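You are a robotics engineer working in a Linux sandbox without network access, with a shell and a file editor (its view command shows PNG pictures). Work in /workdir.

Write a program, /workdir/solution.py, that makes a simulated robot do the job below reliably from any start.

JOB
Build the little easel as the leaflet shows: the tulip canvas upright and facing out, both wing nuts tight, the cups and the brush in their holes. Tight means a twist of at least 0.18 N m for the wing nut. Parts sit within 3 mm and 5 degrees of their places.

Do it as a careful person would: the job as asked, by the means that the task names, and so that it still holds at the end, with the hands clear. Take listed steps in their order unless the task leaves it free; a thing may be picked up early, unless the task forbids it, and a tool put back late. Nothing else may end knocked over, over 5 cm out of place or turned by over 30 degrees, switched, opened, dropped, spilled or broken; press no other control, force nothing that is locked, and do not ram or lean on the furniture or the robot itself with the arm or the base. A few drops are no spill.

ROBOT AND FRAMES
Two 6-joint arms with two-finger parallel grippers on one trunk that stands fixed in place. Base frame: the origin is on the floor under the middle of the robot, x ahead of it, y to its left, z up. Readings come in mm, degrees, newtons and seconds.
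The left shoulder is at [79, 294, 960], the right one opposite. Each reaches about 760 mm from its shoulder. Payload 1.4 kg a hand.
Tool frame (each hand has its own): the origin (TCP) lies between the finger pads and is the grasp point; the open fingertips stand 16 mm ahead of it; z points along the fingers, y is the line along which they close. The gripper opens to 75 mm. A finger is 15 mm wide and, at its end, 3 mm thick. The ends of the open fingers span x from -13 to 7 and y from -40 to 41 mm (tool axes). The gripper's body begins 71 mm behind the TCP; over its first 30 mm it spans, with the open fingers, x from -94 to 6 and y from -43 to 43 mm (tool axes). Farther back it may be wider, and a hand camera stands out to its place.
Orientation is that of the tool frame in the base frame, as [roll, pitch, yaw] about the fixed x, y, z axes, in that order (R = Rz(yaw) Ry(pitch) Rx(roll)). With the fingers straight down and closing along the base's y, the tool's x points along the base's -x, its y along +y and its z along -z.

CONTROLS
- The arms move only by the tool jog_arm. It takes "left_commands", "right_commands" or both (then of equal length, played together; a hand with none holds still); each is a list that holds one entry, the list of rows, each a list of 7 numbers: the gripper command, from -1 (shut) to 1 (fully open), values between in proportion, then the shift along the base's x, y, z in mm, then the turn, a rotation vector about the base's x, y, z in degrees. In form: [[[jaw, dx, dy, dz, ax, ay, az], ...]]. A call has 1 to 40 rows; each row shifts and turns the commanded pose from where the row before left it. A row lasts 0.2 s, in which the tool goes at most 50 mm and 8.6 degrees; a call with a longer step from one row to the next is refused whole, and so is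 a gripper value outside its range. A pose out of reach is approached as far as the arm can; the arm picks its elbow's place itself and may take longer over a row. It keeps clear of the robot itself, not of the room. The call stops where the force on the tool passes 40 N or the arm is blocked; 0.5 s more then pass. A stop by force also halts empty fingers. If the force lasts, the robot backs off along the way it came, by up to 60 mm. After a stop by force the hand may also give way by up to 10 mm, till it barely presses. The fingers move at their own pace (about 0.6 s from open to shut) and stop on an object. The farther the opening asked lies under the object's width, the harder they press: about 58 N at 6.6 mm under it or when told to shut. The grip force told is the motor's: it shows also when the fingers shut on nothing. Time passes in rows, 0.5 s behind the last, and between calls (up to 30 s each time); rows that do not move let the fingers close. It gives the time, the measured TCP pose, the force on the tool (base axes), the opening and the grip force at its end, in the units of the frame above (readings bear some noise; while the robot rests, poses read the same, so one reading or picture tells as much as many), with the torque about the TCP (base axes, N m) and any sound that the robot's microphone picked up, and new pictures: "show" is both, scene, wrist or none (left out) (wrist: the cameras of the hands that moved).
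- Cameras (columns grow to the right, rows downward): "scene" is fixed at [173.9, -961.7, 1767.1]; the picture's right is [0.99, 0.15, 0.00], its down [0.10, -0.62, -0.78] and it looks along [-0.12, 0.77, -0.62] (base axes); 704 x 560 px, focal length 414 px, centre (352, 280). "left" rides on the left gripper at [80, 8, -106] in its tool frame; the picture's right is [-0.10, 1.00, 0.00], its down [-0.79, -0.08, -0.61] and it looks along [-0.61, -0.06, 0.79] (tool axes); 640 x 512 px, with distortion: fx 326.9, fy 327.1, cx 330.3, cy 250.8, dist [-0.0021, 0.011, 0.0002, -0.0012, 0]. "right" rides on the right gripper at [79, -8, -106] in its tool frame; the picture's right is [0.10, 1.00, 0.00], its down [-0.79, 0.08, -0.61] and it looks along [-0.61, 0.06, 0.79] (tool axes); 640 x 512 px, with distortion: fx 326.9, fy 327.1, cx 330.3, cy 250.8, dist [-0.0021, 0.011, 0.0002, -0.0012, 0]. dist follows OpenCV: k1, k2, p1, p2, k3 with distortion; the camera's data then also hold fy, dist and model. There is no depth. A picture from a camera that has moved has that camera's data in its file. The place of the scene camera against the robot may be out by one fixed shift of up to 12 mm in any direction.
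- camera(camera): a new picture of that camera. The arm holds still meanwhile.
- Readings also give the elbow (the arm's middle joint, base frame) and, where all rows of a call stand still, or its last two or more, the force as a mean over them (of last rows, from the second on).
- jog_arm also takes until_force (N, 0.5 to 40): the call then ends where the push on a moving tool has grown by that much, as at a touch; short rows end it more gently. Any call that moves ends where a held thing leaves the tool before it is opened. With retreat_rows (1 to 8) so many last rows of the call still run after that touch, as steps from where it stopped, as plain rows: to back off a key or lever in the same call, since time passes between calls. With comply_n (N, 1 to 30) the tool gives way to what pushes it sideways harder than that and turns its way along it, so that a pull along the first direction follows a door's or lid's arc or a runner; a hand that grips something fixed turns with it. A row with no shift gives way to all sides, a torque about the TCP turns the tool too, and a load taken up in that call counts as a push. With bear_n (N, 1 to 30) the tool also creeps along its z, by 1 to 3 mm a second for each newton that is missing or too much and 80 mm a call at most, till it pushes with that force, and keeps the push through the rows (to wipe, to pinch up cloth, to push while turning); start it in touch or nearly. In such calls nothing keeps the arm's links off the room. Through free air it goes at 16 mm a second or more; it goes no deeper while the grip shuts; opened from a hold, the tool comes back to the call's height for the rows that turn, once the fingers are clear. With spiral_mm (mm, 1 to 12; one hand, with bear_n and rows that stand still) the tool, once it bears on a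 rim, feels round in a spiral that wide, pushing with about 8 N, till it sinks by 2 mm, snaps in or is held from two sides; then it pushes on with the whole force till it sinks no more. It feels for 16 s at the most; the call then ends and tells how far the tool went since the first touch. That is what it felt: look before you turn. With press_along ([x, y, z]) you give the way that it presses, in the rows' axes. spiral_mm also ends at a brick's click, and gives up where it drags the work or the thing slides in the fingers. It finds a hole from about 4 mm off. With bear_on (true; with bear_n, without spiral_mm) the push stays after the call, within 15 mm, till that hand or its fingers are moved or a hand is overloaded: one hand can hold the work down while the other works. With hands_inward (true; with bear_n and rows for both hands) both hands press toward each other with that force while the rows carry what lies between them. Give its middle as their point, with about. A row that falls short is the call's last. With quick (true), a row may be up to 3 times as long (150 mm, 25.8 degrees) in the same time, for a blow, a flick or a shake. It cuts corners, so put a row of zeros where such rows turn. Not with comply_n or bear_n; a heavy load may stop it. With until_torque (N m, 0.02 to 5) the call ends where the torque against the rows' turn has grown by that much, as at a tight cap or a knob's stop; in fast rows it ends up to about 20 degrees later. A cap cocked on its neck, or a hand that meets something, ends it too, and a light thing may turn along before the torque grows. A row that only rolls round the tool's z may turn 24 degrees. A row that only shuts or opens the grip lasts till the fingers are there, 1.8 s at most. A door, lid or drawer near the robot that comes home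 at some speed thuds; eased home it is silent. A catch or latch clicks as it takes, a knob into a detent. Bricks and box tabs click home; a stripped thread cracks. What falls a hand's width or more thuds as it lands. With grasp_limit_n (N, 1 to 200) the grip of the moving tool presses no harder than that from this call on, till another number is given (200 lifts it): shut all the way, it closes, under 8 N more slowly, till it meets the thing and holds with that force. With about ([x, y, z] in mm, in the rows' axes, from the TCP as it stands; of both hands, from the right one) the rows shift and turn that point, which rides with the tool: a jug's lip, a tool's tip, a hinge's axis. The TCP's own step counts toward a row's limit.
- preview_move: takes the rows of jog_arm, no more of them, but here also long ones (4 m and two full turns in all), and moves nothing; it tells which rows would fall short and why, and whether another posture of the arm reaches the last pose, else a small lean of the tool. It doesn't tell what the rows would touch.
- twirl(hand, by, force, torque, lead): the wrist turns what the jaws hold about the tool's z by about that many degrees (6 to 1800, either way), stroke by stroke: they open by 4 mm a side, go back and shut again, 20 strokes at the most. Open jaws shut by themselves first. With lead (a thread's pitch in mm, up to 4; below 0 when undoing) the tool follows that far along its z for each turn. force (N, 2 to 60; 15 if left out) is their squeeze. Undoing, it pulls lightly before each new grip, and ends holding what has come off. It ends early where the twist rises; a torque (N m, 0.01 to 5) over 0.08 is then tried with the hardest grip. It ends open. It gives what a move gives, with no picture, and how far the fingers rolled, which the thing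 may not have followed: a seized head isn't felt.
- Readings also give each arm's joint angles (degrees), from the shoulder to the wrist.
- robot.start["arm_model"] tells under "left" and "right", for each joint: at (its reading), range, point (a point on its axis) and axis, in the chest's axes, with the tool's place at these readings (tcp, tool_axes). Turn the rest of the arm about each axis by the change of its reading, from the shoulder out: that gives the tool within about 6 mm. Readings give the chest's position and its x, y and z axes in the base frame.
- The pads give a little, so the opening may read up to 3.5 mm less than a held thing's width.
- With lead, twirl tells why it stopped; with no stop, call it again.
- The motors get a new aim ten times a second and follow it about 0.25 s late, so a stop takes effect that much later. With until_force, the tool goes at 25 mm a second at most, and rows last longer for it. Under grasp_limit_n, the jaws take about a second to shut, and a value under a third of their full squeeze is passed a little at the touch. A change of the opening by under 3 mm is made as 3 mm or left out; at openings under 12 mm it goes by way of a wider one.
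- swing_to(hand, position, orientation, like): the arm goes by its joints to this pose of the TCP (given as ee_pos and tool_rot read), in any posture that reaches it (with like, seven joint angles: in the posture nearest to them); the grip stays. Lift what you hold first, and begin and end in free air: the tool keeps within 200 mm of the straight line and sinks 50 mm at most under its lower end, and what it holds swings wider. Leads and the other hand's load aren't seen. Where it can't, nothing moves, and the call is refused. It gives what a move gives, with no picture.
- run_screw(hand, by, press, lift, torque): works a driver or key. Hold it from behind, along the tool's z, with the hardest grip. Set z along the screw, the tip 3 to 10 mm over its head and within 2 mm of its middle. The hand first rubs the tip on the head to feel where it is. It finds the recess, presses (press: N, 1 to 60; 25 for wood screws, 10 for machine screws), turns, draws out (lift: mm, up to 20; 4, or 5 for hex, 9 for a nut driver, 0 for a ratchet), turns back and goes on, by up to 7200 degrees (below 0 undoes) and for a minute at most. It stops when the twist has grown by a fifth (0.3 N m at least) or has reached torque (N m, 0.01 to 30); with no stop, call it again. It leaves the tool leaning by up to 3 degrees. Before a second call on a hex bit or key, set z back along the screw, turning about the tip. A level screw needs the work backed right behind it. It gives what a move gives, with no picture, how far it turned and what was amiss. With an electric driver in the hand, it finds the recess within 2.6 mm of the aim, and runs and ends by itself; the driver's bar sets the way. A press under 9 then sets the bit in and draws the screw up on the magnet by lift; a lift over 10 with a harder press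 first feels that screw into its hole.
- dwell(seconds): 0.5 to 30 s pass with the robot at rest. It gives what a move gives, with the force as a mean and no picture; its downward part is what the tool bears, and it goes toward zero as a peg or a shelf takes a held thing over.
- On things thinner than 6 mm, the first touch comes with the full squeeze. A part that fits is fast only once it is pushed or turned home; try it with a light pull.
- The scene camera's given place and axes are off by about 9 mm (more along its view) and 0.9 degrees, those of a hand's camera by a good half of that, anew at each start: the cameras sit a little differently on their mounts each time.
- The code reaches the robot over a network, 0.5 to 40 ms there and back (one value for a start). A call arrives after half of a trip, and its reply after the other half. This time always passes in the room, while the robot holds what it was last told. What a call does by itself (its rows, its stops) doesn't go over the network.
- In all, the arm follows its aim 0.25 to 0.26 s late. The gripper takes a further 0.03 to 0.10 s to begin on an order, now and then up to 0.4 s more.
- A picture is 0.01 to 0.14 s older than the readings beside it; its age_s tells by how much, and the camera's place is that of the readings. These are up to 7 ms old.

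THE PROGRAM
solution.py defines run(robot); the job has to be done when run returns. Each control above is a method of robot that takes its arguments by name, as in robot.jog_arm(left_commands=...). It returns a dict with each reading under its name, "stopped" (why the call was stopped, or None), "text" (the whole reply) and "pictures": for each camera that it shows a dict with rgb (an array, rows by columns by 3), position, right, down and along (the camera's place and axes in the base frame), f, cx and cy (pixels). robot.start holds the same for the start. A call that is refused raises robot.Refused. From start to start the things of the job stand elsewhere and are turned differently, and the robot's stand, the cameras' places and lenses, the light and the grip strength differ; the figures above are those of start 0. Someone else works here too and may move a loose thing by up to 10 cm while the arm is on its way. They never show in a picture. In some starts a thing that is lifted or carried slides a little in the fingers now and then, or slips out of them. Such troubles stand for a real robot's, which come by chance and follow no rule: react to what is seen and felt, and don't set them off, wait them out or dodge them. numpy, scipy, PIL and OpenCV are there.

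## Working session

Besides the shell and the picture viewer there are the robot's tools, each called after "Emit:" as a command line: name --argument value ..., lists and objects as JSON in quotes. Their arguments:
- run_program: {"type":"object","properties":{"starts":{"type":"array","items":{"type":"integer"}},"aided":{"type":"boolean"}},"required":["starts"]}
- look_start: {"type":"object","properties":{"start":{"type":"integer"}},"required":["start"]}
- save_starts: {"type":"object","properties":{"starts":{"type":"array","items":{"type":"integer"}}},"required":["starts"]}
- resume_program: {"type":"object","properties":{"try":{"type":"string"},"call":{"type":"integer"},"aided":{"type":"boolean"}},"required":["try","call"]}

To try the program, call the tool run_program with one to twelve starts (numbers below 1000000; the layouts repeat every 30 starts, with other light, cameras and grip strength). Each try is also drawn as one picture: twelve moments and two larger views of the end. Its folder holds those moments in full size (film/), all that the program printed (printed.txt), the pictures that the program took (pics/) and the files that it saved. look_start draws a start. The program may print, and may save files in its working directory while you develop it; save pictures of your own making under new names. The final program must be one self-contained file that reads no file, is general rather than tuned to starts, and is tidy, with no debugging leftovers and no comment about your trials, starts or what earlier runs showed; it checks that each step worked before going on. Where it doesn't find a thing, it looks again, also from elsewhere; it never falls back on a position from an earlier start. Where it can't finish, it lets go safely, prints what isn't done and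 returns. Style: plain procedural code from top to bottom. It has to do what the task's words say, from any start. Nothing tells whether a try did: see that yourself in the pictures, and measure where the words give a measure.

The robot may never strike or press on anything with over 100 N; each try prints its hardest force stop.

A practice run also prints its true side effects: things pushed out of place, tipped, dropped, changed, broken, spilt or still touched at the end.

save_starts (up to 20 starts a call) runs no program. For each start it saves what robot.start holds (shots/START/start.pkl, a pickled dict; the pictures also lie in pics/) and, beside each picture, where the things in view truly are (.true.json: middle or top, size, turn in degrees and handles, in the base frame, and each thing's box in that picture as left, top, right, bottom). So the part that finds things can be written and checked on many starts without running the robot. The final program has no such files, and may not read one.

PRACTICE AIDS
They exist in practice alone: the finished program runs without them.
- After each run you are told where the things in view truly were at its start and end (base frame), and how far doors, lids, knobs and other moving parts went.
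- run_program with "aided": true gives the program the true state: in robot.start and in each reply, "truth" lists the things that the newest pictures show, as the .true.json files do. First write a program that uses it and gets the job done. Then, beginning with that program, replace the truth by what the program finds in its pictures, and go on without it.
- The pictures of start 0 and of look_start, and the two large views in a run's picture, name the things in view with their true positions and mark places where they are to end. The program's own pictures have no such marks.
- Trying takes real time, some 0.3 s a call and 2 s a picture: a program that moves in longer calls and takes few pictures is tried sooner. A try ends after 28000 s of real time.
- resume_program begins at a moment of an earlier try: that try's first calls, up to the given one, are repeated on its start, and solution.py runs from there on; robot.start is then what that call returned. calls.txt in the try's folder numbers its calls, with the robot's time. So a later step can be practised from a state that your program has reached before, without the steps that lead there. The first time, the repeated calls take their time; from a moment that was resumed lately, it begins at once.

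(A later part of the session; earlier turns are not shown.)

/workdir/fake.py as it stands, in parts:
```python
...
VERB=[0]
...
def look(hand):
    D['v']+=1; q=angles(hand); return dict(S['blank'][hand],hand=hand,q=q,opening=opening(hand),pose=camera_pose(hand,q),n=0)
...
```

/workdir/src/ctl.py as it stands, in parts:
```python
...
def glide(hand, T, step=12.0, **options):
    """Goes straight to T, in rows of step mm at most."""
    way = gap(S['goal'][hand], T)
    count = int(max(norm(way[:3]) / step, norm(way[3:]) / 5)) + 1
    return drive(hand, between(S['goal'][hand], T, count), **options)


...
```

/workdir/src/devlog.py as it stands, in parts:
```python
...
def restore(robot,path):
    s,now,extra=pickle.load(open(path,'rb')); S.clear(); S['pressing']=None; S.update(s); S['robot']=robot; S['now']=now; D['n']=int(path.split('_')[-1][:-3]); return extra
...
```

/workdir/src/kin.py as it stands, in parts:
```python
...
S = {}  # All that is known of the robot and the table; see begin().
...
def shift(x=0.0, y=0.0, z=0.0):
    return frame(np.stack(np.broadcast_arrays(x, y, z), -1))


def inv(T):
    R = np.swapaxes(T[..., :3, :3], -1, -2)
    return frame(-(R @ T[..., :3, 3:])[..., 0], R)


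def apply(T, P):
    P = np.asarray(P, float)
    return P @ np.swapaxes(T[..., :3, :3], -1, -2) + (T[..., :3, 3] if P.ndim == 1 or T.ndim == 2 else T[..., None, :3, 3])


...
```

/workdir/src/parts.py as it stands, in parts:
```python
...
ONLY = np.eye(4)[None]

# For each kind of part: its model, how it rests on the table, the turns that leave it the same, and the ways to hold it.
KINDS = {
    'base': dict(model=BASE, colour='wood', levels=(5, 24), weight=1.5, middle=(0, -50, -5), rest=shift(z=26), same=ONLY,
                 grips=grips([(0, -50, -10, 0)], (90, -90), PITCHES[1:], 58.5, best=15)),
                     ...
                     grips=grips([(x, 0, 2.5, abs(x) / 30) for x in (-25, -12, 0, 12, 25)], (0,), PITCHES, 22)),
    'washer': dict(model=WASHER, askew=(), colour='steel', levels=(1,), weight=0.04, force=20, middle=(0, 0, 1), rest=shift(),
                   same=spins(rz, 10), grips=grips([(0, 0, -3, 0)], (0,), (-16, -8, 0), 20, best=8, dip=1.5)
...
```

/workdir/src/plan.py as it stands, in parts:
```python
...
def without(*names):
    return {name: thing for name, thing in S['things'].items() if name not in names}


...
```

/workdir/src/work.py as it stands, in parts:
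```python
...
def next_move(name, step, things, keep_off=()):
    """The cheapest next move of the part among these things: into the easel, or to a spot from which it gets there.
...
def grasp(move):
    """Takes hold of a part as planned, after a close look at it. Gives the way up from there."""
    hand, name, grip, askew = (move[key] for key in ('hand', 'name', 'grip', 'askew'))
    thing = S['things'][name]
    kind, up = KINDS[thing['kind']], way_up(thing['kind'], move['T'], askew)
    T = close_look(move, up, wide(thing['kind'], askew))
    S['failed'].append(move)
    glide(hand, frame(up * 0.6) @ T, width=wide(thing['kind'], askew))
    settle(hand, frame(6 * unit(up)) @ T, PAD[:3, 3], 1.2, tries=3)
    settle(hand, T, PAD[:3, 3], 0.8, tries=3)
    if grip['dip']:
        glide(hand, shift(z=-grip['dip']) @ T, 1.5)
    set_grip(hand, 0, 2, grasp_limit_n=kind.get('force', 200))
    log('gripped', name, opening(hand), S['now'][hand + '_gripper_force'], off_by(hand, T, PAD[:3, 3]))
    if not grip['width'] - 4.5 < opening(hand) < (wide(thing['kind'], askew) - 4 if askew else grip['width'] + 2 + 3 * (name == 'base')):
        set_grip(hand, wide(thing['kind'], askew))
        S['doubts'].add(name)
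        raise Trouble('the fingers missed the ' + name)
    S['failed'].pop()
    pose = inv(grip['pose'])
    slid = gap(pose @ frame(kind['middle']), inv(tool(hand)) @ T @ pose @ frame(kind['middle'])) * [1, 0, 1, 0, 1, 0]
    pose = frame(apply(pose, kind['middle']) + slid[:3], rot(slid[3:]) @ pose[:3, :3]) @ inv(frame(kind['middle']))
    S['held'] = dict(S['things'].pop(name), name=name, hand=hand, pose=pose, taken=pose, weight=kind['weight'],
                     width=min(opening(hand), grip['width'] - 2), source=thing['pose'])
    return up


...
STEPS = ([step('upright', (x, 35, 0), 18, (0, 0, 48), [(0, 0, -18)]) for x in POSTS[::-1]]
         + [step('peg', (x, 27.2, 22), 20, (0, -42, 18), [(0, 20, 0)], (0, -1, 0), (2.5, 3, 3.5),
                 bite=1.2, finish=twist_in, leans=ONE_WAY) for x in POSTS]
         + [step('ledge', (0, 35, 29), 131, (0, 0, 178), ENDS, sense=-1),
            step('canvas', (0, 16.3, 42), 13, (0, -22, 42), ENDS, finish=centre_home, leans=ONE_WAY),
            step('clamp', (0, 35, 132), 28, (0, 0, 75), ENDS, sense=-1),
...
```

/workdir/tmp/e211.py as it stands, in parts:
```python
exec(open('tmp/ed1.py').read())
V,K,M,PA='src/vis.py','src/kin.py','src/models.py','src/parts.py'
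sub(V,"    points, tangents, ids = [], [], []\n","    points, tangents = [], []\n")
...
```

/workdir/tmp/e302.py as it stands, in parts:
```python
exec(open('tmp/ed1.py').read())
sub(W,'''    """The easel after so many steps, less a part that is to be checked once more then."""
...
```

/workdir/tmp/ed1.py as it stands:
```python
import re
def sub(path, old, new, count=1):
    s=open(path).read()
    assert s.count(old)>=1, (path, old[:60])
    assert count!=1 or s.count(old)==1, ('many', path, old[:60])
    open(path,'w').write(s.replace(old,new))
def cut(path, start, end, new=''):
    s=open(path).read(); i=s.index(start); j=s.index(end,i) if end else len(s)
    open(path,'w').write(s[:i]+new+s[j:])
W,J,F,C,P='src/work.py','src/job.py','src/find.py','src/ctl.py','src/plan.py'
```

```bash
cd /workdir; ls runs | tail -15; grep -n "=== FIT\|gripped\|TROUBLE\|locate\|lifted" runs/058_start329/log.txt | head -30; sed -n 20,140p src/plan.py
```

```text
056_start348
056_start352
056_start357
056_start359
057_start364
057_start365
057_start367
057_start368
057_start370
057_start372
057_start374
057_start379
057_start384
057_start388
058_start329
49:[550] locate base [0.98 0.92] [0.98 0.78] [0.98 0.72] [0.98 0.6 ]
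50:[550] TROUBLE the washer 2 did not stay in its place 
279:[554] locate washer 2 [0.94 0.3 ] [0.93 0.3 ] [0.91 0.3 ] [0.91 0.3 ]
280:[554] === FIT washer 2 left 4.34
284:[563] gripped washer 2 21.2 16.0 [-0.43 -0.18 -1.8 ]
287:[565] TROUBLE the washer 2 slipped out of the fingers 
516:[571] locate washer 2 [0.71 0.3 ] [0.64 0.45] [0.64 0.45] [0.67 0.3 ]
859:[573] locate washer 2 [0.71 0.3 ] [0.67 0.3 ] [0.67 0.3 ] [0.63 0.3 ]
974:[573] locate washer 2 [0.38 0.43] [0.38 0.43] [0.  0.6] [0.   0.54]
1317:[575] locate washer 2 [0.91 0.3 ] [0.67 0.3 ] [0.64 0.3 ] [0.55 0.3 ]
1318:[575] === FIT washer 1 right 9.27
1322:[586] gripped washer 1 19.1 16.6 [-0.25  0.54 -2.92]
1323:[587] lifted [-1.97 -0.05 -7.28 -0.14  0.52  0.24]
1335:[593] TROUBLE the right hand was held up 
1337:[601] === FIT washer 1 right 11.34
1341:[609] gripped washer 1 17.8 16.8 [-0.09 -0.69 -1.05]
1342:[610] lifted [-1.84 -1.21 -5.82 -0.26  0.57  0.17]
1354:[617] TROUBLE the right hand was held up 
1356:[625] === FIT washer 1 right 14.19
1360:[636] gripped washer 1 19.1 16.8 [ 1.74  0.36 -1.62]
1361:[637] lifted [-2.04 -0.46 -6.97 -0.34  0.48 -0.44]
1373:[643] TROUBLE the right hand was held up 
1375:[651] === FIT washer 1 right 18.22
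1379:[661] gripped washer 1 17.6 16.8 [10.48 -4.91  4.67]
1380:[662] lifted [-2.76 -1.27 -9.44 -0.2   0.42 -0.38]
1390:[666] TROUBLE the washer 1 has slid in the fingers 
1392:[673] === FIT washer 1 right 18.81
1396:[684] gripped washer 1 17.6 16.2 [ 5.78 -1.78  4.29]
1397:[685] lifted [ -2.3    0.6  -10.56   0.73   0.6    0.16]
1409:[692] TROUBLE the right hand was held up 

def fill(model, size=17.0):
    """Balls that cover a model."""
    balls = []
    for low, high in bounds(model):
        counts = np.ceil((high - low) / size).astype(int)
        cell = (high - low) / counts
        balls += [(*(low + cell * (np.array(i) + 0.5)), norm(cell) / 2) for i in np.ndindex(*counts)]
    return np.array(balls)


def balls_on(links, hand, width, load=None):
    """The centres (stack, ball, xyz) and radii of the balls that make up an arm with these links, its hand and its load."""
    own = np.vstack([hand_balls(round(width)), [87, 9 * SIDE[hand], -115, 18]] + ([] if load is None else [load]))
    centres = [apply(links[6], own[:, :3]), apply(links[4], [(0, 0, 0), (52, 0, 0), (0, 0, 74)]),
               apply(links[2], [(0, 0, 0), (65, 0, 55), (125, 0, 60), (185, 0, 60)])]
    return np.concatenate(centres, -2), np.concatenate([own[:, 3], [42, 36, 45, 48, 42, 40, 40]])


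def arm_balls(hand, q, width, load=None):
    return balls_on(frame(S['errors'][hand][12:15]) @ np.array(chain(hand, true_joints(hand, q))), hand, width, load)


def boxes_of(model, pose):
    return [(inv(pose), low, high) for low, high in bounds(model)]


def without(*names):
    return {name: thing for name, thing in S['things'].items() if name not in names}


def scenery(things):
    """Boxes for the robot's stand and for these things."""
    boxes = [(np.eye(4), np.array(low, float), np.array(high, float)) for low, high in ROBOT]
    return boxes + [box for thing in things.values() for box in boxes_of(thing['model'], thing['pose'])]


def arm_boxes(hand, q, width=75, load=None, margin=0):
    centres, radii = arm_balls(hand, q, width, load)
    return [(np.eye(4), c - r - margin, c + r + margin) for c, r in zip(centres, radii) if r > 5]


def obstacles(hand):
    """All that an arm has to keep off just now, but the table top."""
    other = OTHER[hand]
    return scenery(S['things']) + S['keep_off'] + arm_boxes(other, angles(other), opening(other), load_of(other), 25)


def room(centres, radii, boxes, cap=40.0):
    """The least distance (at most cap) from each stack's balls to the boxes."""
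    least = np.full(len(centres), cap)
    lows, highs = (centres - radii[:, None]).min(1) - cap, (centres + radii[:, None]).max(1) + cap
    for T, low, high in boxes:
        middle, half = apply(inv(T), (low + high) / 2), np.abs(T[:3, :3].T) @ (high - low) / 2
        near = np.nonzero(((middle + half > lows) & (middle - half < highs)).all(1))[0]
        if len(near):
            out = np.abs(apply(T, centres[near]) - (low + high) / 2) - (high - low) / 2
            distance = norm(np.maximum(out, 0)) + np.minimum(out.max(-1), 0) - radii
            least[near] = np.minimum(least[near], distance.min(1))
    return least


def lowest(centres, radii):
    """The height of each stack's lowest ball; the fingertips count as higher, since they have to come near the table."""
    return (centres[..., 2] - radii + np.where(radii < 4, 8, 0)).min(1)


def clearances(hand, q, width, boxes, load=None, floor=TABLE):
    """The room round the whole arm, and round its bulky parts.

    The robot shuns its own body by its readings and as if its fingers were open, so that arm must be clear of it too.
    """
    centres, radii = arm_balls(hand, q, width, load)
    big = radii > 12
    bulk = np.minimum(room(centres[:, big], radii[big], boxes), room(*balls_on(chain(hand, q), hand, 71), scenery({})))
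    return np.min([room(centres[:, ~big], radii[~big], boxes), lowest(centres, radii) - floor, bulk], 0), bulk


def clearance(*arguments):
    return clearances(*arguments)[0]


def finely(path, step):
    """The path of joint angles cut up so that no point of the arm goes more than about step mm at a time."""
    return np.vstack([np.linspace(a, b, int(np.abs(b - a) @ LEVERS / step) + 2) for a, b in zip(path, path[1:])])


def route(hand, start, goal, width, boxes, load=None):
    """Joint angles to pass on a free way from start to goal, or None. The room and height asked for grow away from its ends."""
    ends = np.array([start, goal])
    tight = np.minimum(clearance(hand, ends, width, boxes, load, 0) - 1.5, 3)
    places, lows = true_pose(hand, ends), lowest(*arm_balls(hand, ends, width, load))
    chance = np.random.default_rng(0)

    def free(path, most):
        q = finely([start] + path, 14)
        gone = norm(true_pose(hand, q)[:, None, :3, 3] - places[:, :3, 3])
        needed = np.minimum(most, (tight + np.where(tight < 0, 0.15, most / 150) * gone).min(1))
        floor = np.minimum(TABLE + 35 + most, (lows - 1.5 + (0.1 + most / 300) * gone).min(1)) - needed
        return all((clearance(hand, q[some], width, boxes, load, floor[some]) >= needed[some]).all()
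                   for some in (slice(None, None, 7), slice(None)))

    def beside(T, offset):
        return np.clip(solve_arm(hand, frame(offset) @ T)[0], Q_LOW + 4, Q_HIGH - 4)

    def ways():
        yield [goal]
        for level in np.arange(places[:, 2, 3].min() + 40, 1180, 40):
            yield [beside(T, UP * (level - T[2, 3])) for T in places if level > T[2, 3]] + [goal]
        for _ in range(300):
            first, last = (beside(T, chance.uniform([-80, -60, 0], [70, 60, 150]) * chance.uniform(0.2, 1)) for T in places)
            middle = (first + last) / 2 + chance.normal(0, 1, 6) * [15, 15, 15, 20, 15, 20] - [0, 20, 0, 0, 0, 0]
            yield [first, np.clip(middle, Q_LOW + 4, Q_HIGH - 4), last, goal]

    return next((path for most in (22, 12, 6) for path in ways() if free(path, most)), None)


LEVERS = np.array([7, 7, 6, 4, 3, 2])
PLATFORM = block(-150, 163, -436, 436, 795, 860)
ROBOT = [((-150, -441, 790), (168, 441, 865)), ((-78, -78, 860), (78, 78, 1800)),
         ((-10, 230, 860), (130, 370, 1025)), ((-10, -370, 860), (130, -230, 1025))]
```

```bash
cd /workdir; export OMP_NUM_THREADS=1; grep -h "gripped washer" runs/04*/log.txt runs/05[0-6]*/log.txt | awk '{print $5}' | sort -n | uniq -c | tr '\n' ' '; echo; sed -n 279,288p runs/058_start329/log.txt | cut -c1-220; sed -n 8,19p src/plan.py
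cat > tmp/t183.py <<'E'
exec(open('/workdir/fake.py').read().split('def look(hand)')[0])
d='runs/058_start329'; VERB[0]=0
print(sorted(int(f.split('_')[-1][:-3]) for f in glob.glob(d+'/state_*.pk'))[:6])
restore(None,d+'/state_554.pk'); name='washer 2'; W=S['things']['base']['pose']; st=STEPS[S['done']]
P=inv(W@st['goal'])@S['things'][name]['pose']; print(apply(P,(0,0,1)),P[:3,2])
m=next_move(name,st,without(name)); T=inv(W@st['goal'])@m['T']; print(m['cost'],m['grip']['dip'],m['grip']['cost']); print(T.round(2))
print(apply(T,[(-13,10,16),(7,10,16),(-5,10,16),(-1.5,10,10)]).round(1)); print('washer in tool',apply(inv(T)@P,(0,0,1)))
E
python tmp/t183.py
```

```text
      4 0.0       1 10.3       1 10.6       1 11.5       2 17.1       8 17.2       1 17.3       6 17.4       6 17.5       1 17.6       1 17.7       7 17.8       8 17.9       3 18.0       1 18.1       2 18.2       2 18.3       3 18.4       5 18.5       7 18.6      17 18.7      22 18.8      18 18.9      17 19.0      32 19.1      28 19.2       1 28.6 
[554] locate washer 2 [0.94 0.3 ] [0.93 0.3 ] [0.91 0.3 ] [0.91 0.3 ]
[554] === FIT washer 2 left 4.34
[556]   fit washer 2 n 113 sup 0.82 [-0.77 -1.1   0.08 -0.01 -0.    0.36]
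[560]   settle 2 [ 1.12  1.51 -1.92]
[561]   settle 0 [ 0.02  0.21 -0.32]
[563] gripped washer 2 21.2 16.0 [-0.43 -0.18 -1.8 ]
[564] !! left stopped in row 6 (left hand): the held thing left the tool; the commanded pose is now the measured one []
[565] anchored left None [ 0.1   0.1  -0.2   0.02 -0.07 -0.13]
[565] TROUBLE the washer 2 slipped out of the fingers 
[571]   fit washer 2 n 105 sup 0.22 [-3.7   2.16 -0.45 -0.    0.   -0.77]


@functools.lru_cache(200)
def hand_balls(width):
    """The hand with its camera as balls (x, y, z, radius) in the tool frame."""
    rows = [(14.5, 1.5, -3.5, 2), (8, 2, -10, 3), (0, 2.8, -17, 3), (-10, 3.8, -25, 4), (-22, 6, -33, 3), (-35, 9, -41, 3),
            (-48, 11.5, -53, 3), (-66, 13, -80, 4)]
    balls = [(x, s * (width / 2 + r), z, r) for z, r, back, count in rows for x in np.linspace(back, 5.6 - r, count) for s in (-1, 1)]
    balls += [(x, y, -82, 21) for x in (-76, -44, -12) for y in (-27, 0, 27)]
    balls += [(-48, 0, -125, 40), (-46, 0, -160, 42), (0, 0, -122, 13), (25, 0, -122, 13), (50, 0, -122, 13)]
    return np.array(balls)

[536, 550, 554, 565, 575, 591]
[-4.95  0.77  9.  ] [-0.86 -0.09  0.5 ]
4.337944087927858 1.5 0.28444444444444444
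[[ -0.72  -0.1    0.69 -15.29]
 [ -0.07   0.99   0.07  -0.3 ]
 [ -0.69   0.    -0.72  16.52]
 [  0.     0.     0.     1.  ]]
[[  4.   11.8  14. ]
 [-10.3  10.3   0.1]
 [ -1.7  11.2   8.5]
 [ -8.3  10.5  10.4]]
washer in tool [-2.25  0.   12.63]
```

```bash
cd /workdir; export OMP_NUM_THREADS=1; cat > tmp/e1.py <<'E'
exec(open('tmp/ed1.py').read())
sub(W,"""    if grip['dip']:
        glide(hand, shift(z=-grip['dip']) @ T, 1.5)
""","""    if grip['dip']:
        leans = thing['pose'][2, 2] < 0.9
        glide(hand, shift(z=1.5 if leans else -grip['dip']) @ T, 1.5)
""")
sub(W,"grip['width'] + 2 + 3 * (name == 'base')):","grip['width'] + kind.get('excess', 2)):")
sub('src/parts.py',"rest=shift(z=26), same=ONLY,","rest=shift(z=26), same=ONLY, excess=5,")
sub('src/parts.py',"weight=0.04, force=20, middle=(0, 0, 1), rest=shift(),","weight=0.04, force=20, middle=(0, 0, 1), rest=shift(), excess=0,")
sub('src/parts.py',"# For each kind of part: its model, how it rests on the table, the turns that leave it the same, and the ways to hold it.",
"# For each kind of part: its model, how it rests on the table, the turns that leave it the same, and the ways to hold it.\n# An opening that is over a grip's width by more than the excess shows that the fingers have shut on something else.")
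E
python tmp/e1.py; sed -n 560,1152p src/work.py
```

```text
    model, mouths = built(S['done']), apply(frame(step['out'] * step['lead']) @ step['goal'], np.array(step['tips'], float))
    height = mouths[0, 2]
    if height <= 0:
        model = S['things']['base']['model']
    else:
        near = (norm(model['points'][:, None] - mouths).min(1) < 55) & (model['points'][:, 2] > 0.1)
        rods = [rod for rod in model['rods'] if norm(rod[0] - mouths).min() < 55]
        model = dict(model, rods=rods, **{key: model[key][near] for key in ('points', 'tangents')})
    play = 1.5 + height / 100
    return model, known_about(frame(mouths.mean(0)), (play, play, 1.0), (0.3, 0.3, 0.3 + play / 5))


def around(view):
    """What may hide the held part and what may hide its mate, placed in the view."""
    held, back = S['held'], inv(view['pose'])
    hand, W = back @ tool(held['hand']), back @ S['things']['base']['pose']
    others = [(thing['model'], back @ thing['pose']) for name, thing in S['things'].items()
              if name != 'base' and norm(thing['pose'][:2, 3] - S['things']['base']['pose'][:2, 3]) < 330]
    if view['hand'] != held['hand']:
        others.append((bulky(round(opening(held['hand'])), held['hand']), hand))
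    return others + [(S['things']['base']['model'], W)], others + [(held['model'], hand @ held['pose'])]


def slop(C, point):
    """The spread, in a model's frame, that a fit has beyond its own reckoning: most along the line of sight."""
    line = (inv(C)[:3, 3] - point) * 0.008
    spread = np.diag(np.square([0.1] * 3 + [0.15] * 3))
    spread[:3, :3] += np.outer(line, line)
    return spread


def edge_info(view, model, C, others):
    """What the model's edges would tell about its pose in the view; a sliver of it counts for little."""
    points, tangents = contour(view, model, C, others)
    if len(points) < 8:
        return np.zeros((6, 6))
    J = slope(view, C, points, image_edges(view, C, points, tangents)[1])
    return J.T @ J / 4 * min(len(points) / 50, 1) ** 8


def watch(step, goal):
    """Takes the free hand to a new place from which its camera best sees the held part meet its place."""
    held, W = S['held'], S['things']['base']['pose']
    hand, mate, easel_known = OTHER[held['hand']], *easel_parts(step)
    tips = np.array(step['tips'], float)
    point = apply(W @ frame(step['out'] * step['lead']) @ goal, tips.mean(0))
    boxes = obstacles(hand)
    for T in (way_in(step, goal, 0), way_in(step, goal, step['lead'])):
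        boxes += arm_boxes(held['hand'], solve_arm(held['hand'], T)[0], 75, load_of(held['hand']), 20)
    options = np.concatenate([lookouts(hand, point, distance, boxes)[:25] for distance in (200, 250, 310)])
    part = tool(held['hand']) @ held['pose']
    own = unit((inv(part) @ camera_pose(held['hand'], angles(held['hand'])))[:3, 3] - tips.mean(0))
    known = np.diag(1 / np.square([2.0] * 6))
    known[:3, :3] += (np.eye(3) - np.outer(own, own)) / 0.6 ** 2
    across = np.diag([1, 0.1, 0.1] if step['kind'] == 'canvas' else 1 - 0.8 * np.abs(step['out']))
    doubts = []
    for T in options:
        view = dict(S['blank'][hand], pose=T @ S['mount'][hand])
        for_part, for_mate = around(view)
        C, E, X = inv(view['pose']) @ part, inv(view['pose']) @ W, adjoint(inv(part) @ W)
        spread = X @ np.linalg.inv(edge_info(view, mate, E, for_mate) + easel_known) @ X.T + slop(C, tips.mean(0))
        info = edge_info(view, held['model'], C, for_part)
        spread = np.linalg.inv(known + np.linalg.solve(np.eye(6) + info @ spread, info))
        at_tips = [across @ goal[:3, :3] @ adjoint(frame(-tip))[:3] for tip in tips]
        doubts.append(np.sqrt(max(np.trace(A @ spread @ A.T) for A in at_tips)) + 0.5 * np.exp(-norm(gap(tool(hand), T)[:3]) / 70))
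    for k in np.argsort(doubts)[:4]:
        try:
            travel(hand, options[k], 75)
            log('watch', len(options), np.sort(doubts)[[0, len(doubts) // 2]], options[k][:3, 3])
            return [hand]
        except Trouble:
            continue
    return []


def see_base(view, reach=5):
    """Fits the base to the view, near where it was last seen."""
    base = S['things']['base']
    prior, others = inv(view['pose']) @ base['pose'], in_front(view, 'base')
    start = best_shift(view, base['model'], prior, reach, others)
    result = fit(view, base['model'], start, [6, 6, 1.5, 0.3, 0.3, 2], others, (4, 2.5, 1.5, 1, 0.8), prior)
    result['pose'] = view['pose'] @ result['C']
    log_fit(view, 'base', base['model'], result, others, gap(base['pose'], result['pose']))
    return result


def follow_base(views, reach=5):
    """Notes where the base has been pushed to, if it has. True if it was seen."""
    base = S['things']['base']
    good = [r for r in (see_base(view, reach) for view in views) if r['support'] > 0.65 and r['count'] > 70]
    if good:
        moved = np.average([gap(base['pose'], r['pose'])[[0, 1, 5]] for r in good], 0, [r['count'] ** 2 for r in good])
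        if norm(moved[:2]) > 2.5 or abs(moved[2]) > 0.6:
            log('easel moved', moved)
            base['pose'] = nudged(base['pose'], moved)
    return len(good) > 0


def see_mate(view, step, others):
    """Fits the part of the easel that the step's part goes into."""
    mate, known = easel_parts(step)
    prior = inv(view['pose']) @ S['things']['base']['pose']
    starts = (prior, best_shift(view, mate, prior, 9, others))
    result = max((fit(view, mate, start, known, others, (3, 2, 1.5, 1, 0.8), prior) for start in starts), key=lambda r: r['support'])
    log_fit(view, 'mate', mate, result, others, untwist(inv(prior) @ result['C']))
    return result


def known_about(T, shifts, turns):
    """A prior in a model's frame, from spreads along and about the axes of a frame T in it."""
    back = adjoint(inv(T))
    return back.T @ np.diag(1 / np.square([*shifts, *turns])) @ back


def evidence(result, prior, hold, spread, least=0):
    """What a fit's edges alone tell about the change from its prior, given a further spread: a weight and a pull."""
    damp = np.linalg.inv(np.eye(6) + result['info'] @ spread) * (result['support'] > 0.45 and result['count'] > least)
    return damp @ result['info'], damp @ (result['info'] + hold) @ untwist(inv(prior) @ result['C'])


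def see_held(view, others):
    """Fits the held part in its own hand's view, and follows it if it has slid between the pads."""
    held = S['held']
    to_camera = inv(view['pose']) @ tool(held['hand'])
    prior, pads = to_camera @ held['taken'], inv(held['taken']) @ PAD
    hold = known_about(pads, (1, 0.25, 1), (0.4, 0.7, 0.4))
    result = fit(view, held['model'], prior, hold, others, (2.5, 1.5, 1, 0.8))
    if result['support'] < (0.5 if result['count'] < 80 else 0.75):
        loose = known_about(pads, (4, 0.4, 4), (0.7, 6, 0.7))
        starts = [prior @ pads @ shift(x, 0, z) @ ry(turn) @ inv(pads) for x, z, turn in SLIDES]
        best = max((fit(view, held['model'], start, loose, others, prior=prior) for start in starts), key=lambda r: r['support'])
        if best['support'] > max(result['support'] + 0.15, 0.65):
            log('slid in the hand', result['support'], best['support'], untwist(inv(prior @ pads) @ best['C'] @ pads))
            prior, hold = best['C'], hold / 4
            held.update(taken=inv(to_camera) @ prior, slid=True)
            result = fit(view, held['model'], prior, hold, others, (1.5, 1, 0.8))
    log_fit(view, 'held ' + held['name'], held['model'], result, others, untwist(inv(prior @ pads) @ result['C'] @ pads))
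    return result['support'], hold, *evidence(result, prior, hold, slop(prior, pads[:3, 3]))


SLIDES = [(0, 0, 0), (0, 0, 4), (4, 0, 0), (-4, 0, 0), (0, 0, 6), (0, 0, -6), (0, 0, 13), (0, 0, -13)]


def line_up(step, hands):
    """Measures how the held part stands to its place in the easel, with the cameras of these hands, its own first.

    Two small errors are weighed, both in the part's frame: of the hand against the easel, and of the part in the hand.
    True if the part was seen in the hand.
    """
    held, views = S['held'], [look(hand) for hand in hands]
    seen = follow_base(views)
    W, tip = S['things']['base']['pose'], np.mean(step['tips'], 0)
    known = easel_parts(step)[1]
    support, hold, weight, own_pull = see_held(views[0], around(views[0])[0])
    X = inv(W) @ tool(held['hand']) @ held['taken']
    total, pull, both = np.zeros((12, 12)), np.concatenate([np.zeros(6), own_pull]), np.hstack([np.eye(6)] * 2)
    total[:6, :6], total[6:, 6:] = known_about(inv(held['taken']), (2.5, 2.5, 2.5), (0.5, 0.5, 0.5)), hold + weight
    for view in views:
        for_part, for_mate = around(view)
        prior = inv(view['pose']) @ W
        mate = see_mate(view, step, for_mate)
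        seen |= mate['support'] > 0.4
        if view is views[0]:
            weight, more = evidence(mate, prior, known, slop(prior, apply(X, tip)))
            total[:6, :6] += adjoint(X).T @ weight @ adjoint(X)
            pull[:6] -= adjoint(X).T @ more
        elif mate['support'] > 0.45:
            so_far, A = both @ np.linalg.solve(total, pull), adjoint(inv(X))
            spread = A @ np.linalg.inv(mate['info'] + known) @ A.T + slop(mate['C'] @ X, tip)
            hold = np.linalg.inv(both @ np.linalg.solve(total, both.T) + spread) / 2
            prior = mate['C'] @ X @ twist(so_far)
            starts = (prior, mate['C'] @ inv(W) @ tool(held['hand']) @ held['pose'])
            part = max((fit(view, held['model'], start, hold, for_part, (3, 2, 1.5, 1, 0.8), prior) for start in starts),
                       key=lambda r: r['support'])
            log_fit(view, held['name'], held['model'], part, for_part, untwist(inv(prior) @ part['C']))
            if 'slid' in held and part['support'] < 0.58:
                raise Trouble('the ' + held['name'] + ' has slid in the fingers')
            weight, more = evidence(part, prior, hold, spread, 27)
            total += both.T @ weight @ both
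            pull += both.T @ (more + weight @ so_far)
    if not seen:
        S['doubts'].add('base')
        raise Trouble('the easel is not where it was')
    change = np.linalg.solve(total, pull)
    log('line_up', change, np.sqrt(np.diag(both @ np.linalg.solve(total, both.T))))
    held['pose'] = held['taken'] @ twist(both @ change)
    return support > 0.5


def ramp(keys):
    """Rows between key rows; the first number of a key tells how many rows lead to it."""
    keys = np.array(keys, float)
    return np.concatenate([keys[:1, 1:]] + [np.linspace(a[1:], b[1:], int(b[0]) + 1)[1:] for a, b in zip(keys, keys[1:])])


def leaning(step, goal, signs):
    """The tool's poses, forces and bearing points that work a part in: it lands leaning, so that one edge dips into the
    hole, slides till that edge meets the hole's wall, and is then set straight."""
    held, W = S['held'], S['things']['base']['pose']
    out = W[:3, :3] @ step['out']
    u, v = signs[0] * W[:3, 0], signs[1] * np.cross(out, W[:3, 0])
    mouth = frame(out * step['lead']) @ W @ goal @ inv(held['pose'])
    tips = apply(held['pose'], np.array(step['tips'], float))
    first = tips[(apply(mouth, tips) @ u).argmax()]
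    lean, swing = (5.0, 0.0) if len(tips) == 1 else (3.0, 1.3)
    # rows, lean to u and to v, swing of the far tip, slide along u and v, height, force along u and v, press, way to the middle
    k = ramp([(0, lean, 5, -swing, -2.2, -2.2, 5, 0, 0, 0, 0), (4, lean, 5, -swing, -2.2, -2.2, -1.5, 0, 0, 0, 0),
              (2, lean, 5, -swing, -2.2, -2.2, -1.5, 0, 0, 1, 0), (6, lean, 5, -swing, 1.2, 1.2, -1.5, 0.7, 0.7, 1, 0),
              (2, lean, 5, -swing, 1.2, 1.2, -3, 0.7, 0.7, 1.2, 0), (5, 0, 5, -swing, 0, 1.2, -4, 0, 0.7, 1.2, 1),
              (5, 0, 5, swing, 0, 1.2, -4, 0, 0.7, 1.2, 1), (5, 0, 0, 0, 0, 0, -5, 0, 0, 1.5, 1),
              (2, 0.7, 0, 0, 0, 0, -5, 0, 0, 1.8, 1), (2, -0.7, -1, 0, 0, 0, -5, 0, 0, 1.8, 1), (2, 0, 0, 0, 0, 0, -5, 0, 0, 1.8, 1)])
    k[:, 5] = np.maximum(k[:, 5], -0.9 / stiffness(held['hand'], mouth, first, out))
    u2, v2, pivot = step['sense'] * u, step['sense'] * v, apply(mouth, first)
    turns = rot(k[:, :3] @ [np.cross(out, u), np.cross(out, v), np.cross(v2, u)])
    poses = frame(pivot + k[:, 3:6] @ [u2, v2, out], turns) @ frame(-pivot) @ mouth
    return poses, k[:, 6:9] @ [u2, v2, -out], first + k[:, 9:] * (tips.mean(0) - first)


def height_of(step, goal):
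    """How far the held part's tips still are from home, the farthest of them."""
    held, W = S['held'], S['things']['base']['pose']
    tips = np.array(step['tips'], float)
    return ((apply(inv(W) @ tool(held['hand']) @ held['pose'], tips) - apply(goal, tips)) @ step['out']).max()


def way_in(step, goal, height):
    """The tool's pose with the held part so high over its home."""
    return S['things']['base']['pose'] @ frame(step['out'] * height) @ goal @ inv(S['held']['pose'])


def turned(T, point, turns):
    """The tool's pose turned about one of its points by each of the rotation vectors."""
    return frame(apply(T, point), rot(turns)) @ frame(-apply(T, point)) @ T


def relax(hand):
    """Takes the strain off a hand that is held fast."""
    S['lag'][hand] = np.zeros(6)
    for _ in range(2):
        drive(hand, [tool(hand)] * 2)


def press_home(step, goal, hands):
    """Pushes the entered part home, harder and with a wiggle where it sticks. True if it got there."""
    held, W = S['held'], S['things']['base']['pose']
    hand, out, tip = held['hand'], W[:3, :3] @ step['out'], apply(held['pose'], np.mean(step['tips'], 0))
    before = height_of(step, goal)
    S['goal'][hand] = way_in(step, goal, max(min(before, step['lead'] - 5), 0))
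    for height in (before - 12, -1) if before > 16 else (-1,):
        glide(hand, way_in(step, goal, height), 6, push=-out * step['force'][0] / 2, point=tip)
        log('home?', height_of(step, goal), off_by(hand, way_in(step, goal, 0), tip))
        if height_of(step, goal) > max(before - 4, 12):
            return False
    T = way_in(step, goal, 0)
    wiggle = np.array([(1, 0), (0, 1), (-1, 0), (0, -1), (0, 0), (0, 0)]) @ [W[:3, 0], np.cross(out, W[:3, 0])] * 0.8
    for force in step['force']:
        drive(hand, turned(T, tip, wiggle), -out * force, tip, (6, 2))
        log('pushed', force, height_of(step, goal), off_by(hand, T, tip), gap(T, tool(hand))[3:], S['now'][hand + '_force'])
        if height_of(step, goal) < 0.8:
            break
    drive(hand, [way_in(step, goal, min(height_of(step, goal), 0))] * 2, -out / 2, tip, (6, 2))
    log('eased', height_of(step, goal), off_by(hand, T, tip))
    return height_of(step, goal) < (6.5 if step['kind'] in ('cup', 'brush') else 3.3)


def centre_home(step, goal, hands):
    """Stands the canvas down in the middle of the groove, along which it can slide. True if it got there."""
    held, along = S['held'], S['things']['base']['pose'][:3, 0]
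    hand, lead, floor = held['hand'], 0.0, 0.0
    for attempt in range(10):
        S['goal'][hand], T = tool(hand), frame(along * lead) @ way_in(step, goal, floor)
< truncated lines 272-311 >
...al))] * 3)
        line_up(step, hands)
        depth = step['lead'] - height_of(step, goal)
        log('twisted', force, depth, off_by(hand, way_in(step, goal, 0), tip))
        if not 1.5 < depth < 6:
            break
    return depth > 4.8


def enter(step, goal, signs):
    """Leans the held part into the mouth of its place, and follows it a little if it gives way."""
    hand, (poses, forces, points) = S['held']['hand'], leaning(step, goal, signs)
    settle(hand, poses[0], points[0], 1.0, S['things']['base']['pose'][:3, :3] @ step['out'], 3)
    if not drive(hand, poses[1:], forces[1:], points[1:]):
        raise Trouble('the ' + hand + ' arm was stopped at the easel')
    for _ in range(2):
        if 1 < step['lead'] - height_of(step, goal) < step['bite']:
            log('probe', height_of(step, goal) - step['lead'])
            drive(hand, [way_in(step, goal, height_of(step, goal) - 1.5)] * 2, forces[-1], points[-1])


def insert(step, goal, hands):
    """Works the held part into the mouth of its place and then home."""
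    held, lead = S['held'], step['lead']
    hand, out = held['hand'], S['things']['base']['pose'][:3, :3] @ step['out']
    strokes = np.array([leaning(step, goal, signs)[0][[0, 6, 14, 24]] for signs in step['leans']])
    q, slack = solve_arm(hand, strokes)
    free = clearance(hand, q.reshape(-1, 6), opening(hand), obstacles(hand)).reshape(slack.shape)
    ease = np.minimum(slack.min(1), 6) + np.minimum(free.min(1), 3) * 2
    order = [int(k) for k in np.argsort(-ease) if ease[k] > min(ease.max() - 2, 4)]
    log('leans', slack.min(1), free.min(1), order)
    for attempt in range(12):
        settle(hand, way_in(step, goal, lead + 6), apply(held['pose'], np.mean(step['tips'], 0)), 1.5, out, 2)
        if attempt % 3 == 2:
            hands[1:] = watch(step, goal) or hands[1:]
        line_up(step, hands)
        if height_of(step, goal) > lead - step['bite']:
            enter(step, goal, step['leans'][order[attempt % len(order)]])
        log('entered?', attempt, height_of(step, goal) - lead)
        if height_of(step, goal) < lead - step['bite'] and step['finish'](step, goal, hands):
            return
        drive(hand, [tool(hand)] * 2)
    raise Trouble('the ' + held['name'] + ' did not go in')


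def bring(step, goal):
    """Takes the held part to just before its place, and the other hand to where it can watch. Gives the hands that see it."""
    hand = S['held']['hand']
    travel(hand, S['things']['base']['pose'] @ frame(step['hover']) @ goal @ inv(S['held']['pose']))
    hands = [hand] + watch(step, goal)
    line_up(step, hands)
    return hands


# ---------------------------------------------------------------- checking a fitted part, and pinching a peg home

def see_fitted(view, name, step, least=0.56):
    """How the part that was let go sits in the easel, or None if the view doesn't show it there; and the easel's pose."""
    thing = S['things'][name]
    follow_base([view])
    thing['pose'] = S['things']['base']['pose'] @ thing['seat']
    mate, slide = see_mate(view, step, in_front(view, 'base')), 4 * (step['kind'] == 'peg')
    hold, others = firmness(thing['seat'], 1.2 + slide * np.abs(step['out']), (1.5, 1.5, 1.5)), in_front(view, name)
    starts = [mate['C'] @ frame(step['out'] * way * slide) @ thing['seat'] for way in {0, -1, 1, -2, -3, 2} if slide or way == 0]
    part = max((fit(view, thing['model'], start, hold, others, (3, 2, 1.5, 1, 0.8)) for start in starts), key=lambda r: r['support'])
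    seat, line = inv(mate['C']) @ part['C'], unit(apply(inv(mate['C']), (0, 0, 0)) - thing['seat'][:3, 3])
    off = gap(thing['seat'], seat)[:3] * (1 - np.abs(step['out']) * (slide > 0))
    log_fit(view, 'placed ' + name, thing['model'], part, others, gap(step['goal'], seat))
    log('placed', name, view['hand'], mate['support'], part['count'], part['support'], gap(step['goal'], seat)[:3], norm(off - line * (off @ line)))
    there = part['support'] > least and part['count'] > 20 and norm(off - line * (off @ line)) < 3
    return seat if there else None, view['pose'] @ mate['C']


def stands_straight(name):
    """True unless one of the hands' cameras shows the brush leaning in its hole."""
    views = [tinted(look(hand)) for hand in SIDE]
    return all((view['pose'] @ sight(view, name, 4)['C'])[2, 2] > np.cos(np.radians(2.7)) for view in views)


def is_there(name, step):
    """True if a hand's camera shows the part in its place.

    The more views have failed to, the clearer the next must be; all must be clear for a washer, which may lean on its stud.
    """
    hands = [S['things'][name]['by'], OTHER[S['things'][name]['by']]] * 3
    for turn in range(step['kind'] == 'canvas', 6):
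        view = look(hands[turn]) if turn < 2 else look_at(hands[turn], name, 160 + 20 * turn)
        if see_fitted(view, name, step, 0.68 if step['kind'] == 'washer' else min(0.56 + 0.04 * turn, 0.7))[0] is not None:
            return stands_straight(name) if name == 'brush' else name != 'canvas' or facing(view) >= 0
    return False


PINCH = np.array([-3.0, 0.0, 7.0])


def pinch_costs(hand, step, things, least=2):
    """The least cost of setting the fingers before a peg and behind its upright, first straight and then askew.

    Gives that cost and, in the base's frame, the tool's two poses; the hand comes from the upright's outer side.
    """
    outward = 90 - 90 * np.sign(step['goal'][0, 3])
    flip, pitch, roll, askew = np.array([(180 * (pitch > 0), pitch, roll, askew) for pitch in (-46, -50, -55, -60, 60, 63)
                                         for roll in (0, -4, 4) for askew in (-33, 33)]).T
    poses = np.array([step['goal'] @ shift(y=-4) @ rx(roll) @ rz(outward + flip + turn) @ ry(-pitch) @ frame(R=DOWN) @ frame(-PINCH)
                      for turn in np.outer([0, 1, 1 / 3, 2 / 3], askew)])
    stations = np.concatenate([poses, shift(y=-8) @ poses[:1], shift(y=-8) @ poses[:1] @ shift(z=-30), poses[1:] @ shift(z=-30)])
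    cost = effort(hand, things['base']['pose'] @ stations, 75, scenery(things), least) + np.abs(roll) / 4 + (pitch > 0)
    return cost.min(), poses[:2, cost.argmin()]


def pinch(hand, end, width):
    """Shuts the fingers bit by bit from that opening on, while the tool goes to end, and opens them again."""
    poses = np.concatenate([[S['goal'][hand]] * 3, between(S['goal'][hand], end, 10), [end] * 4])
    S['goal'][hand] = end
    send(hand, forward(hand, beyond(hand, solve_arm(hand, poses)[0])), ramp([(0, width + 8), (3, width), (10, 29), (3, 25)])[:, 0], grasp_limit_n=200)
    log('pinched', opening(hand), S['now'][hand + '_gripper_force'], gap(end, tool(hand)))
    set_grip(hand, 68)


def pinch_home(name, step):
    """Squeezes the entered peg into its upright. True once it is seen to be home.

    The straight pinch ends when the peg's tip comes out behind and meets the finger; the askew one leaves room for the tip,
    and a last straight one sets the peg square again.
    """
    costs, poses = both_hands(pinch_costs, step, S['things'])
    log('pinch', costs)
    if np.isinf(costs.min()):
        raise Trouble('there is no room to press the ' + name + ' home')
    hand, (straight, askew) = list(SIDE)[costs.argmin()], poses[costs.argmin()]
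    park(OTHER[hand])
    travel(hand, S['things']['base']['pose'] @ shift(y=-6) @ straight @ shift(z=-30), 75)
    for attempt in range(5):
        seat, W = see_fitted(look(hand), name, step)
        log_truth(name)
        if seat is not None:
            S['things'][name]['seat'] = seat
        proud = (S['things'][name]['seat'] - step['goal'])[:3, 3] @ step['out']
        if seat is not None and proud < 1.5 + 0.3 * attempt or seat is None and attempt > 0:
            break
        if proud > 6:
            settle(hand, W @ shift(y=1 - proud / 2) @ straight, PINCH, 1.5, tries=2, width=75)
            pinch(hand, W @ shift(y=-1) @ straight, 38 + proud)
        glide(hand, W @ straight)
        settle(hand, W @ shift(y=-1) @ askew, PINCH, 1.5, tries=2)
        pinch(hand, W @ askew, 44)
        glide(hand, W @ shift(y=2) @ straight)
        pinch(hand, S['goal'][hand], 46)
        glide(hand, W @ straight @ shift(z=-30), width=75)
    return seat is not None and proud < 2.7


# ---------------------------------------------------------------- tightening a wing nut

def wrench_costs(hand, step, things, least=2, ends=np.arange(0, 360, 15), span=90):
    """The least cost of turning a nut on its stud by span degrees, so that the grip ends at one of these yaws; that grip and yaw."""
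    W, G = things['base']['pose'], grip_poses('nut')
    stations = np.array([shift(z=z) @ rz(turn) for z in (3, 9) for turn in np.linspace(-8, span + 6, 5)] + [shift(z=35) @ rz(span)])
    T = frame(apply(W, step['goal'][:3, 3])) @ rz(ends)[:, None] @ stations[:, None, None] @ G
    others = boxes_of(block(-22, 22, -22, 22, 0, 24), W @ shift(-2 * step['goal'][0, 3]) @ step['goal'])
    cost = effort(hand, T.reshape(len(T), -1, 4, 4), 46, scenery(things) + others, least).reshape(T.shape[1:3])
    cost += own_costs('nut') + distrust(hand, T[0])
    turn, grip = np.unravel_index(cost.argmin(), cost.shape)
    return cost.min(), G[grip], ends[turn]


def reach_nut(name, step, ends, span):
    """Takes the hand that can best turn the nut so to just over it. Gives that hand, its grip and the yaw to end at, or None."""
    costs, grips, ends = both_hands(wrench_costs, step, without(name), 2, ends, span)
    log('wrench', costs, ends)
    if np.isinf(costs.min()):
        return None
    hand, grip, end = list(SIDE)[costs.argmin()], grips[costs.argmin()], ends[costs.argmin()]
    at = S['things']['base']['pose'] @ S['things'][name]['seat']
    S['failed'].append(dict(hand=hand, T=frame(at[:3, 3]) @ rz(end - 8) @ grip))
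    park(OTHER[hand])
    travel(hand, frame(at[:3, 3] + 25 * UP) @ rz(end + span) @ grip, 46)
    return hand, grip, end


def note_nut(name, pose):
    S['things'][name].update(pose=pose, seat=inv(S['things']['base']['pose']) @ pose)


def see_nut(hand, name, sure=0.62):
    """Notes where the nut stands and how it is turned; other turns are tried unless the fit is sure. True if it is there."""
    view, pose = look(hand), S['things']['base']['pose'] @ S['things'][name]['seat']
    prior = inv(view['pose']) @ pose
    best = fit(view, NUT, best_shift(view, NUT, prior, 6), [2, 2, 1, 0.5, 0.5, 1.5], (), (3, 2, 1.5, 1, 0.8), prior)
    if best['support'] < sure:
        starts = [best_shift(view, NUT, prior @ rz(turn), 12) for turn in range(0, 180, 12)]
        other = max((fit(view, NUT, start, [3, 3, 1, 0.5, 0.5, 5]) for start in starts), key=lambda r: r['support'])
        best = other if other['support'] > best['support'] + 0.04 else best
    seen = view['pose'] @ best['C']
    log_fit(view, 'nut', NUT, best, (), gap(pose, seen))
    note_nut(name, frame(seen[:3, 3]) @ rz(yaw_of(seen)) if best['support'] > 0.55 else pose)
    return best['support'] > 0.55


def grip_nut(hand, name, grip, yaw):
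    """Shuts the fingers on the nut with the grip at that yaw, high enough to clear the washer. Gives the place to turn about."""
    at = frame(S['things'][name]['pose'][:3, 3] + 1.5 * UP)
    settle(hand, at @ rz(yaw) @ grip, inv(grip)[:3, 3], 1.2, tries=2)
    if off_by(hand, S['goal'][hand], inv(grip)[:3, 3])[2] < -1.5:
        glide(hand, shift(z=2) @ S['goal'][hand])
    set_grip(hand, 0, 2, grasp_limit_n=200)
    return at


def free_nut(hand, name, grip, start, then=()):
    """Opens the fingers and goes on through the poses then. Notes how far they have turned the nut since that yaw."""
    thing, turn = S['things'][name], wrap(start - yaw_of(tool(hand) @ inv(grip)))
    note_nut(name, thing['pose'] @ rz(-turn))
    thing['turned'] = thing.get('turned', 0) + turn
    S['failed'] = S['failed'] if turn < 20 else []
    drive(hand, [tool(hand)] * 3 + list(then), pace=(30, 8), width=46)


def twist_on(hand):
    """The clockwise torque (N m) of the fingers, from how far the soft joints trail their command."""
    q = angles(hand)
    J = leverage(hand, q, PAD[:3, 3]) / STIFFNESS[:, None]
    usual = np.diag(np.square(0.25 / np.array([5, 5, 5, 0.08, 0.08, 2])))
    return -np.linalg.solve(J.T @ J + usual, J.T @ (joints(hand, S['aim'][hand])[0] - q))[5]


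def run_down(name, step):
    """Gives the nut quarter turns, held by its hub and by its wing tips in turn, till it bites. False if it isn't on the stud."""
    plan, misses = reach_nut(name, step, np.arange(0, 360, 15), 90), 0
    if plan is None:
        raise Trouble('there is no room to turn the ' + name)
    hand, grip, end = plan
    for _ in range(32):
        seen = see_nut(hand, name)
        start = min(end + 12 + (yaw_of(S['things'][name]['pose']) - end - 12) % 90, end + 96)
        at = grip_nut(hand, name, grip, start)
        misses = misses + 1 if opening(hand) < 9 else 0
        free = misses or drive(hand, at @ rz(np.linspace(start, end, 13)[1:]) @ grip, pace=(30, 8), until_torque=0.15)
        yaw = end + wrap(yaw_of(tool(hand) @ inv(grip)) - end)
        log('stroke', start - end, yaw - end, opening(hand), twist_on(hand))
        if misses > 2 or not misses and (not free or yaw > end + 1.3):
            break
        free_nut(hand, name, grip, start, at @ rz(np.linspace(yaw, end + 90, 13)) @ grip)
    relax(hand)
    free_nut(hand, name, grip, start)
    retreat(hand, 25)
    return see_nut(hand, name, 1) or seen or not misses


def tighten(name, step):
    """Turns the nut on bit by bit, by its wing tips or else by its hub. True once it takes about twice the twist asked for."""
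    before = yaw_of(S['things'][name]['pose'])
    for across, span, width in ((94, 30, 26), (0, 60, 9), (94, 15, 26), (0, 30, 9)):
        plan = reach_nut(name, step, before + across - span - np.array([0, 180]), span)
        if plan:
            break
    else:
        return False
    hand, grip, end = plan
    see_nut(hand, name)
    start = end + span + np.clip(wrap(yaw_of(S['things'][name]['pose']) - before, 180), -6, 6)
    at, twists, tight = grip_nut(hand, name, grip, start), [0, 0, 0], False
    for yaw in np.arange(start - 3, end - 7, -3):
        if tight or opening(hand) < width or not drive(hand, [at @ rz(yaw) @ grip] * 3):
            break
        twists.append(twist_on(hand))
        log('tighten', start - yaw, opening(hand), twists[-1], S['now'][hand + '_ft_torque'][2])
        tight = (twists[-1] > 0.42 or min(twists[-4:]) > 0.32) and S['now'][hand + '_ft_torque'][2] > 0.2
    relax(hand)
    free_nut(hand, name, grip, start)
    retreat(hand, 25)
    see_nut(hand, name, 1)
    return tight


def screw_down(name, step):
    """Runs the nut down and tightens it. False if it isn't on the stud."""
    for attempt in range(9):
        if attempt % 3 == 0 and not run_down(name, step):
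            return False
        if tighten(name, step) and S['things'][name]['turned'] > 1200:
            log('screwed', S['things'][name]['turned'])
            return True
```

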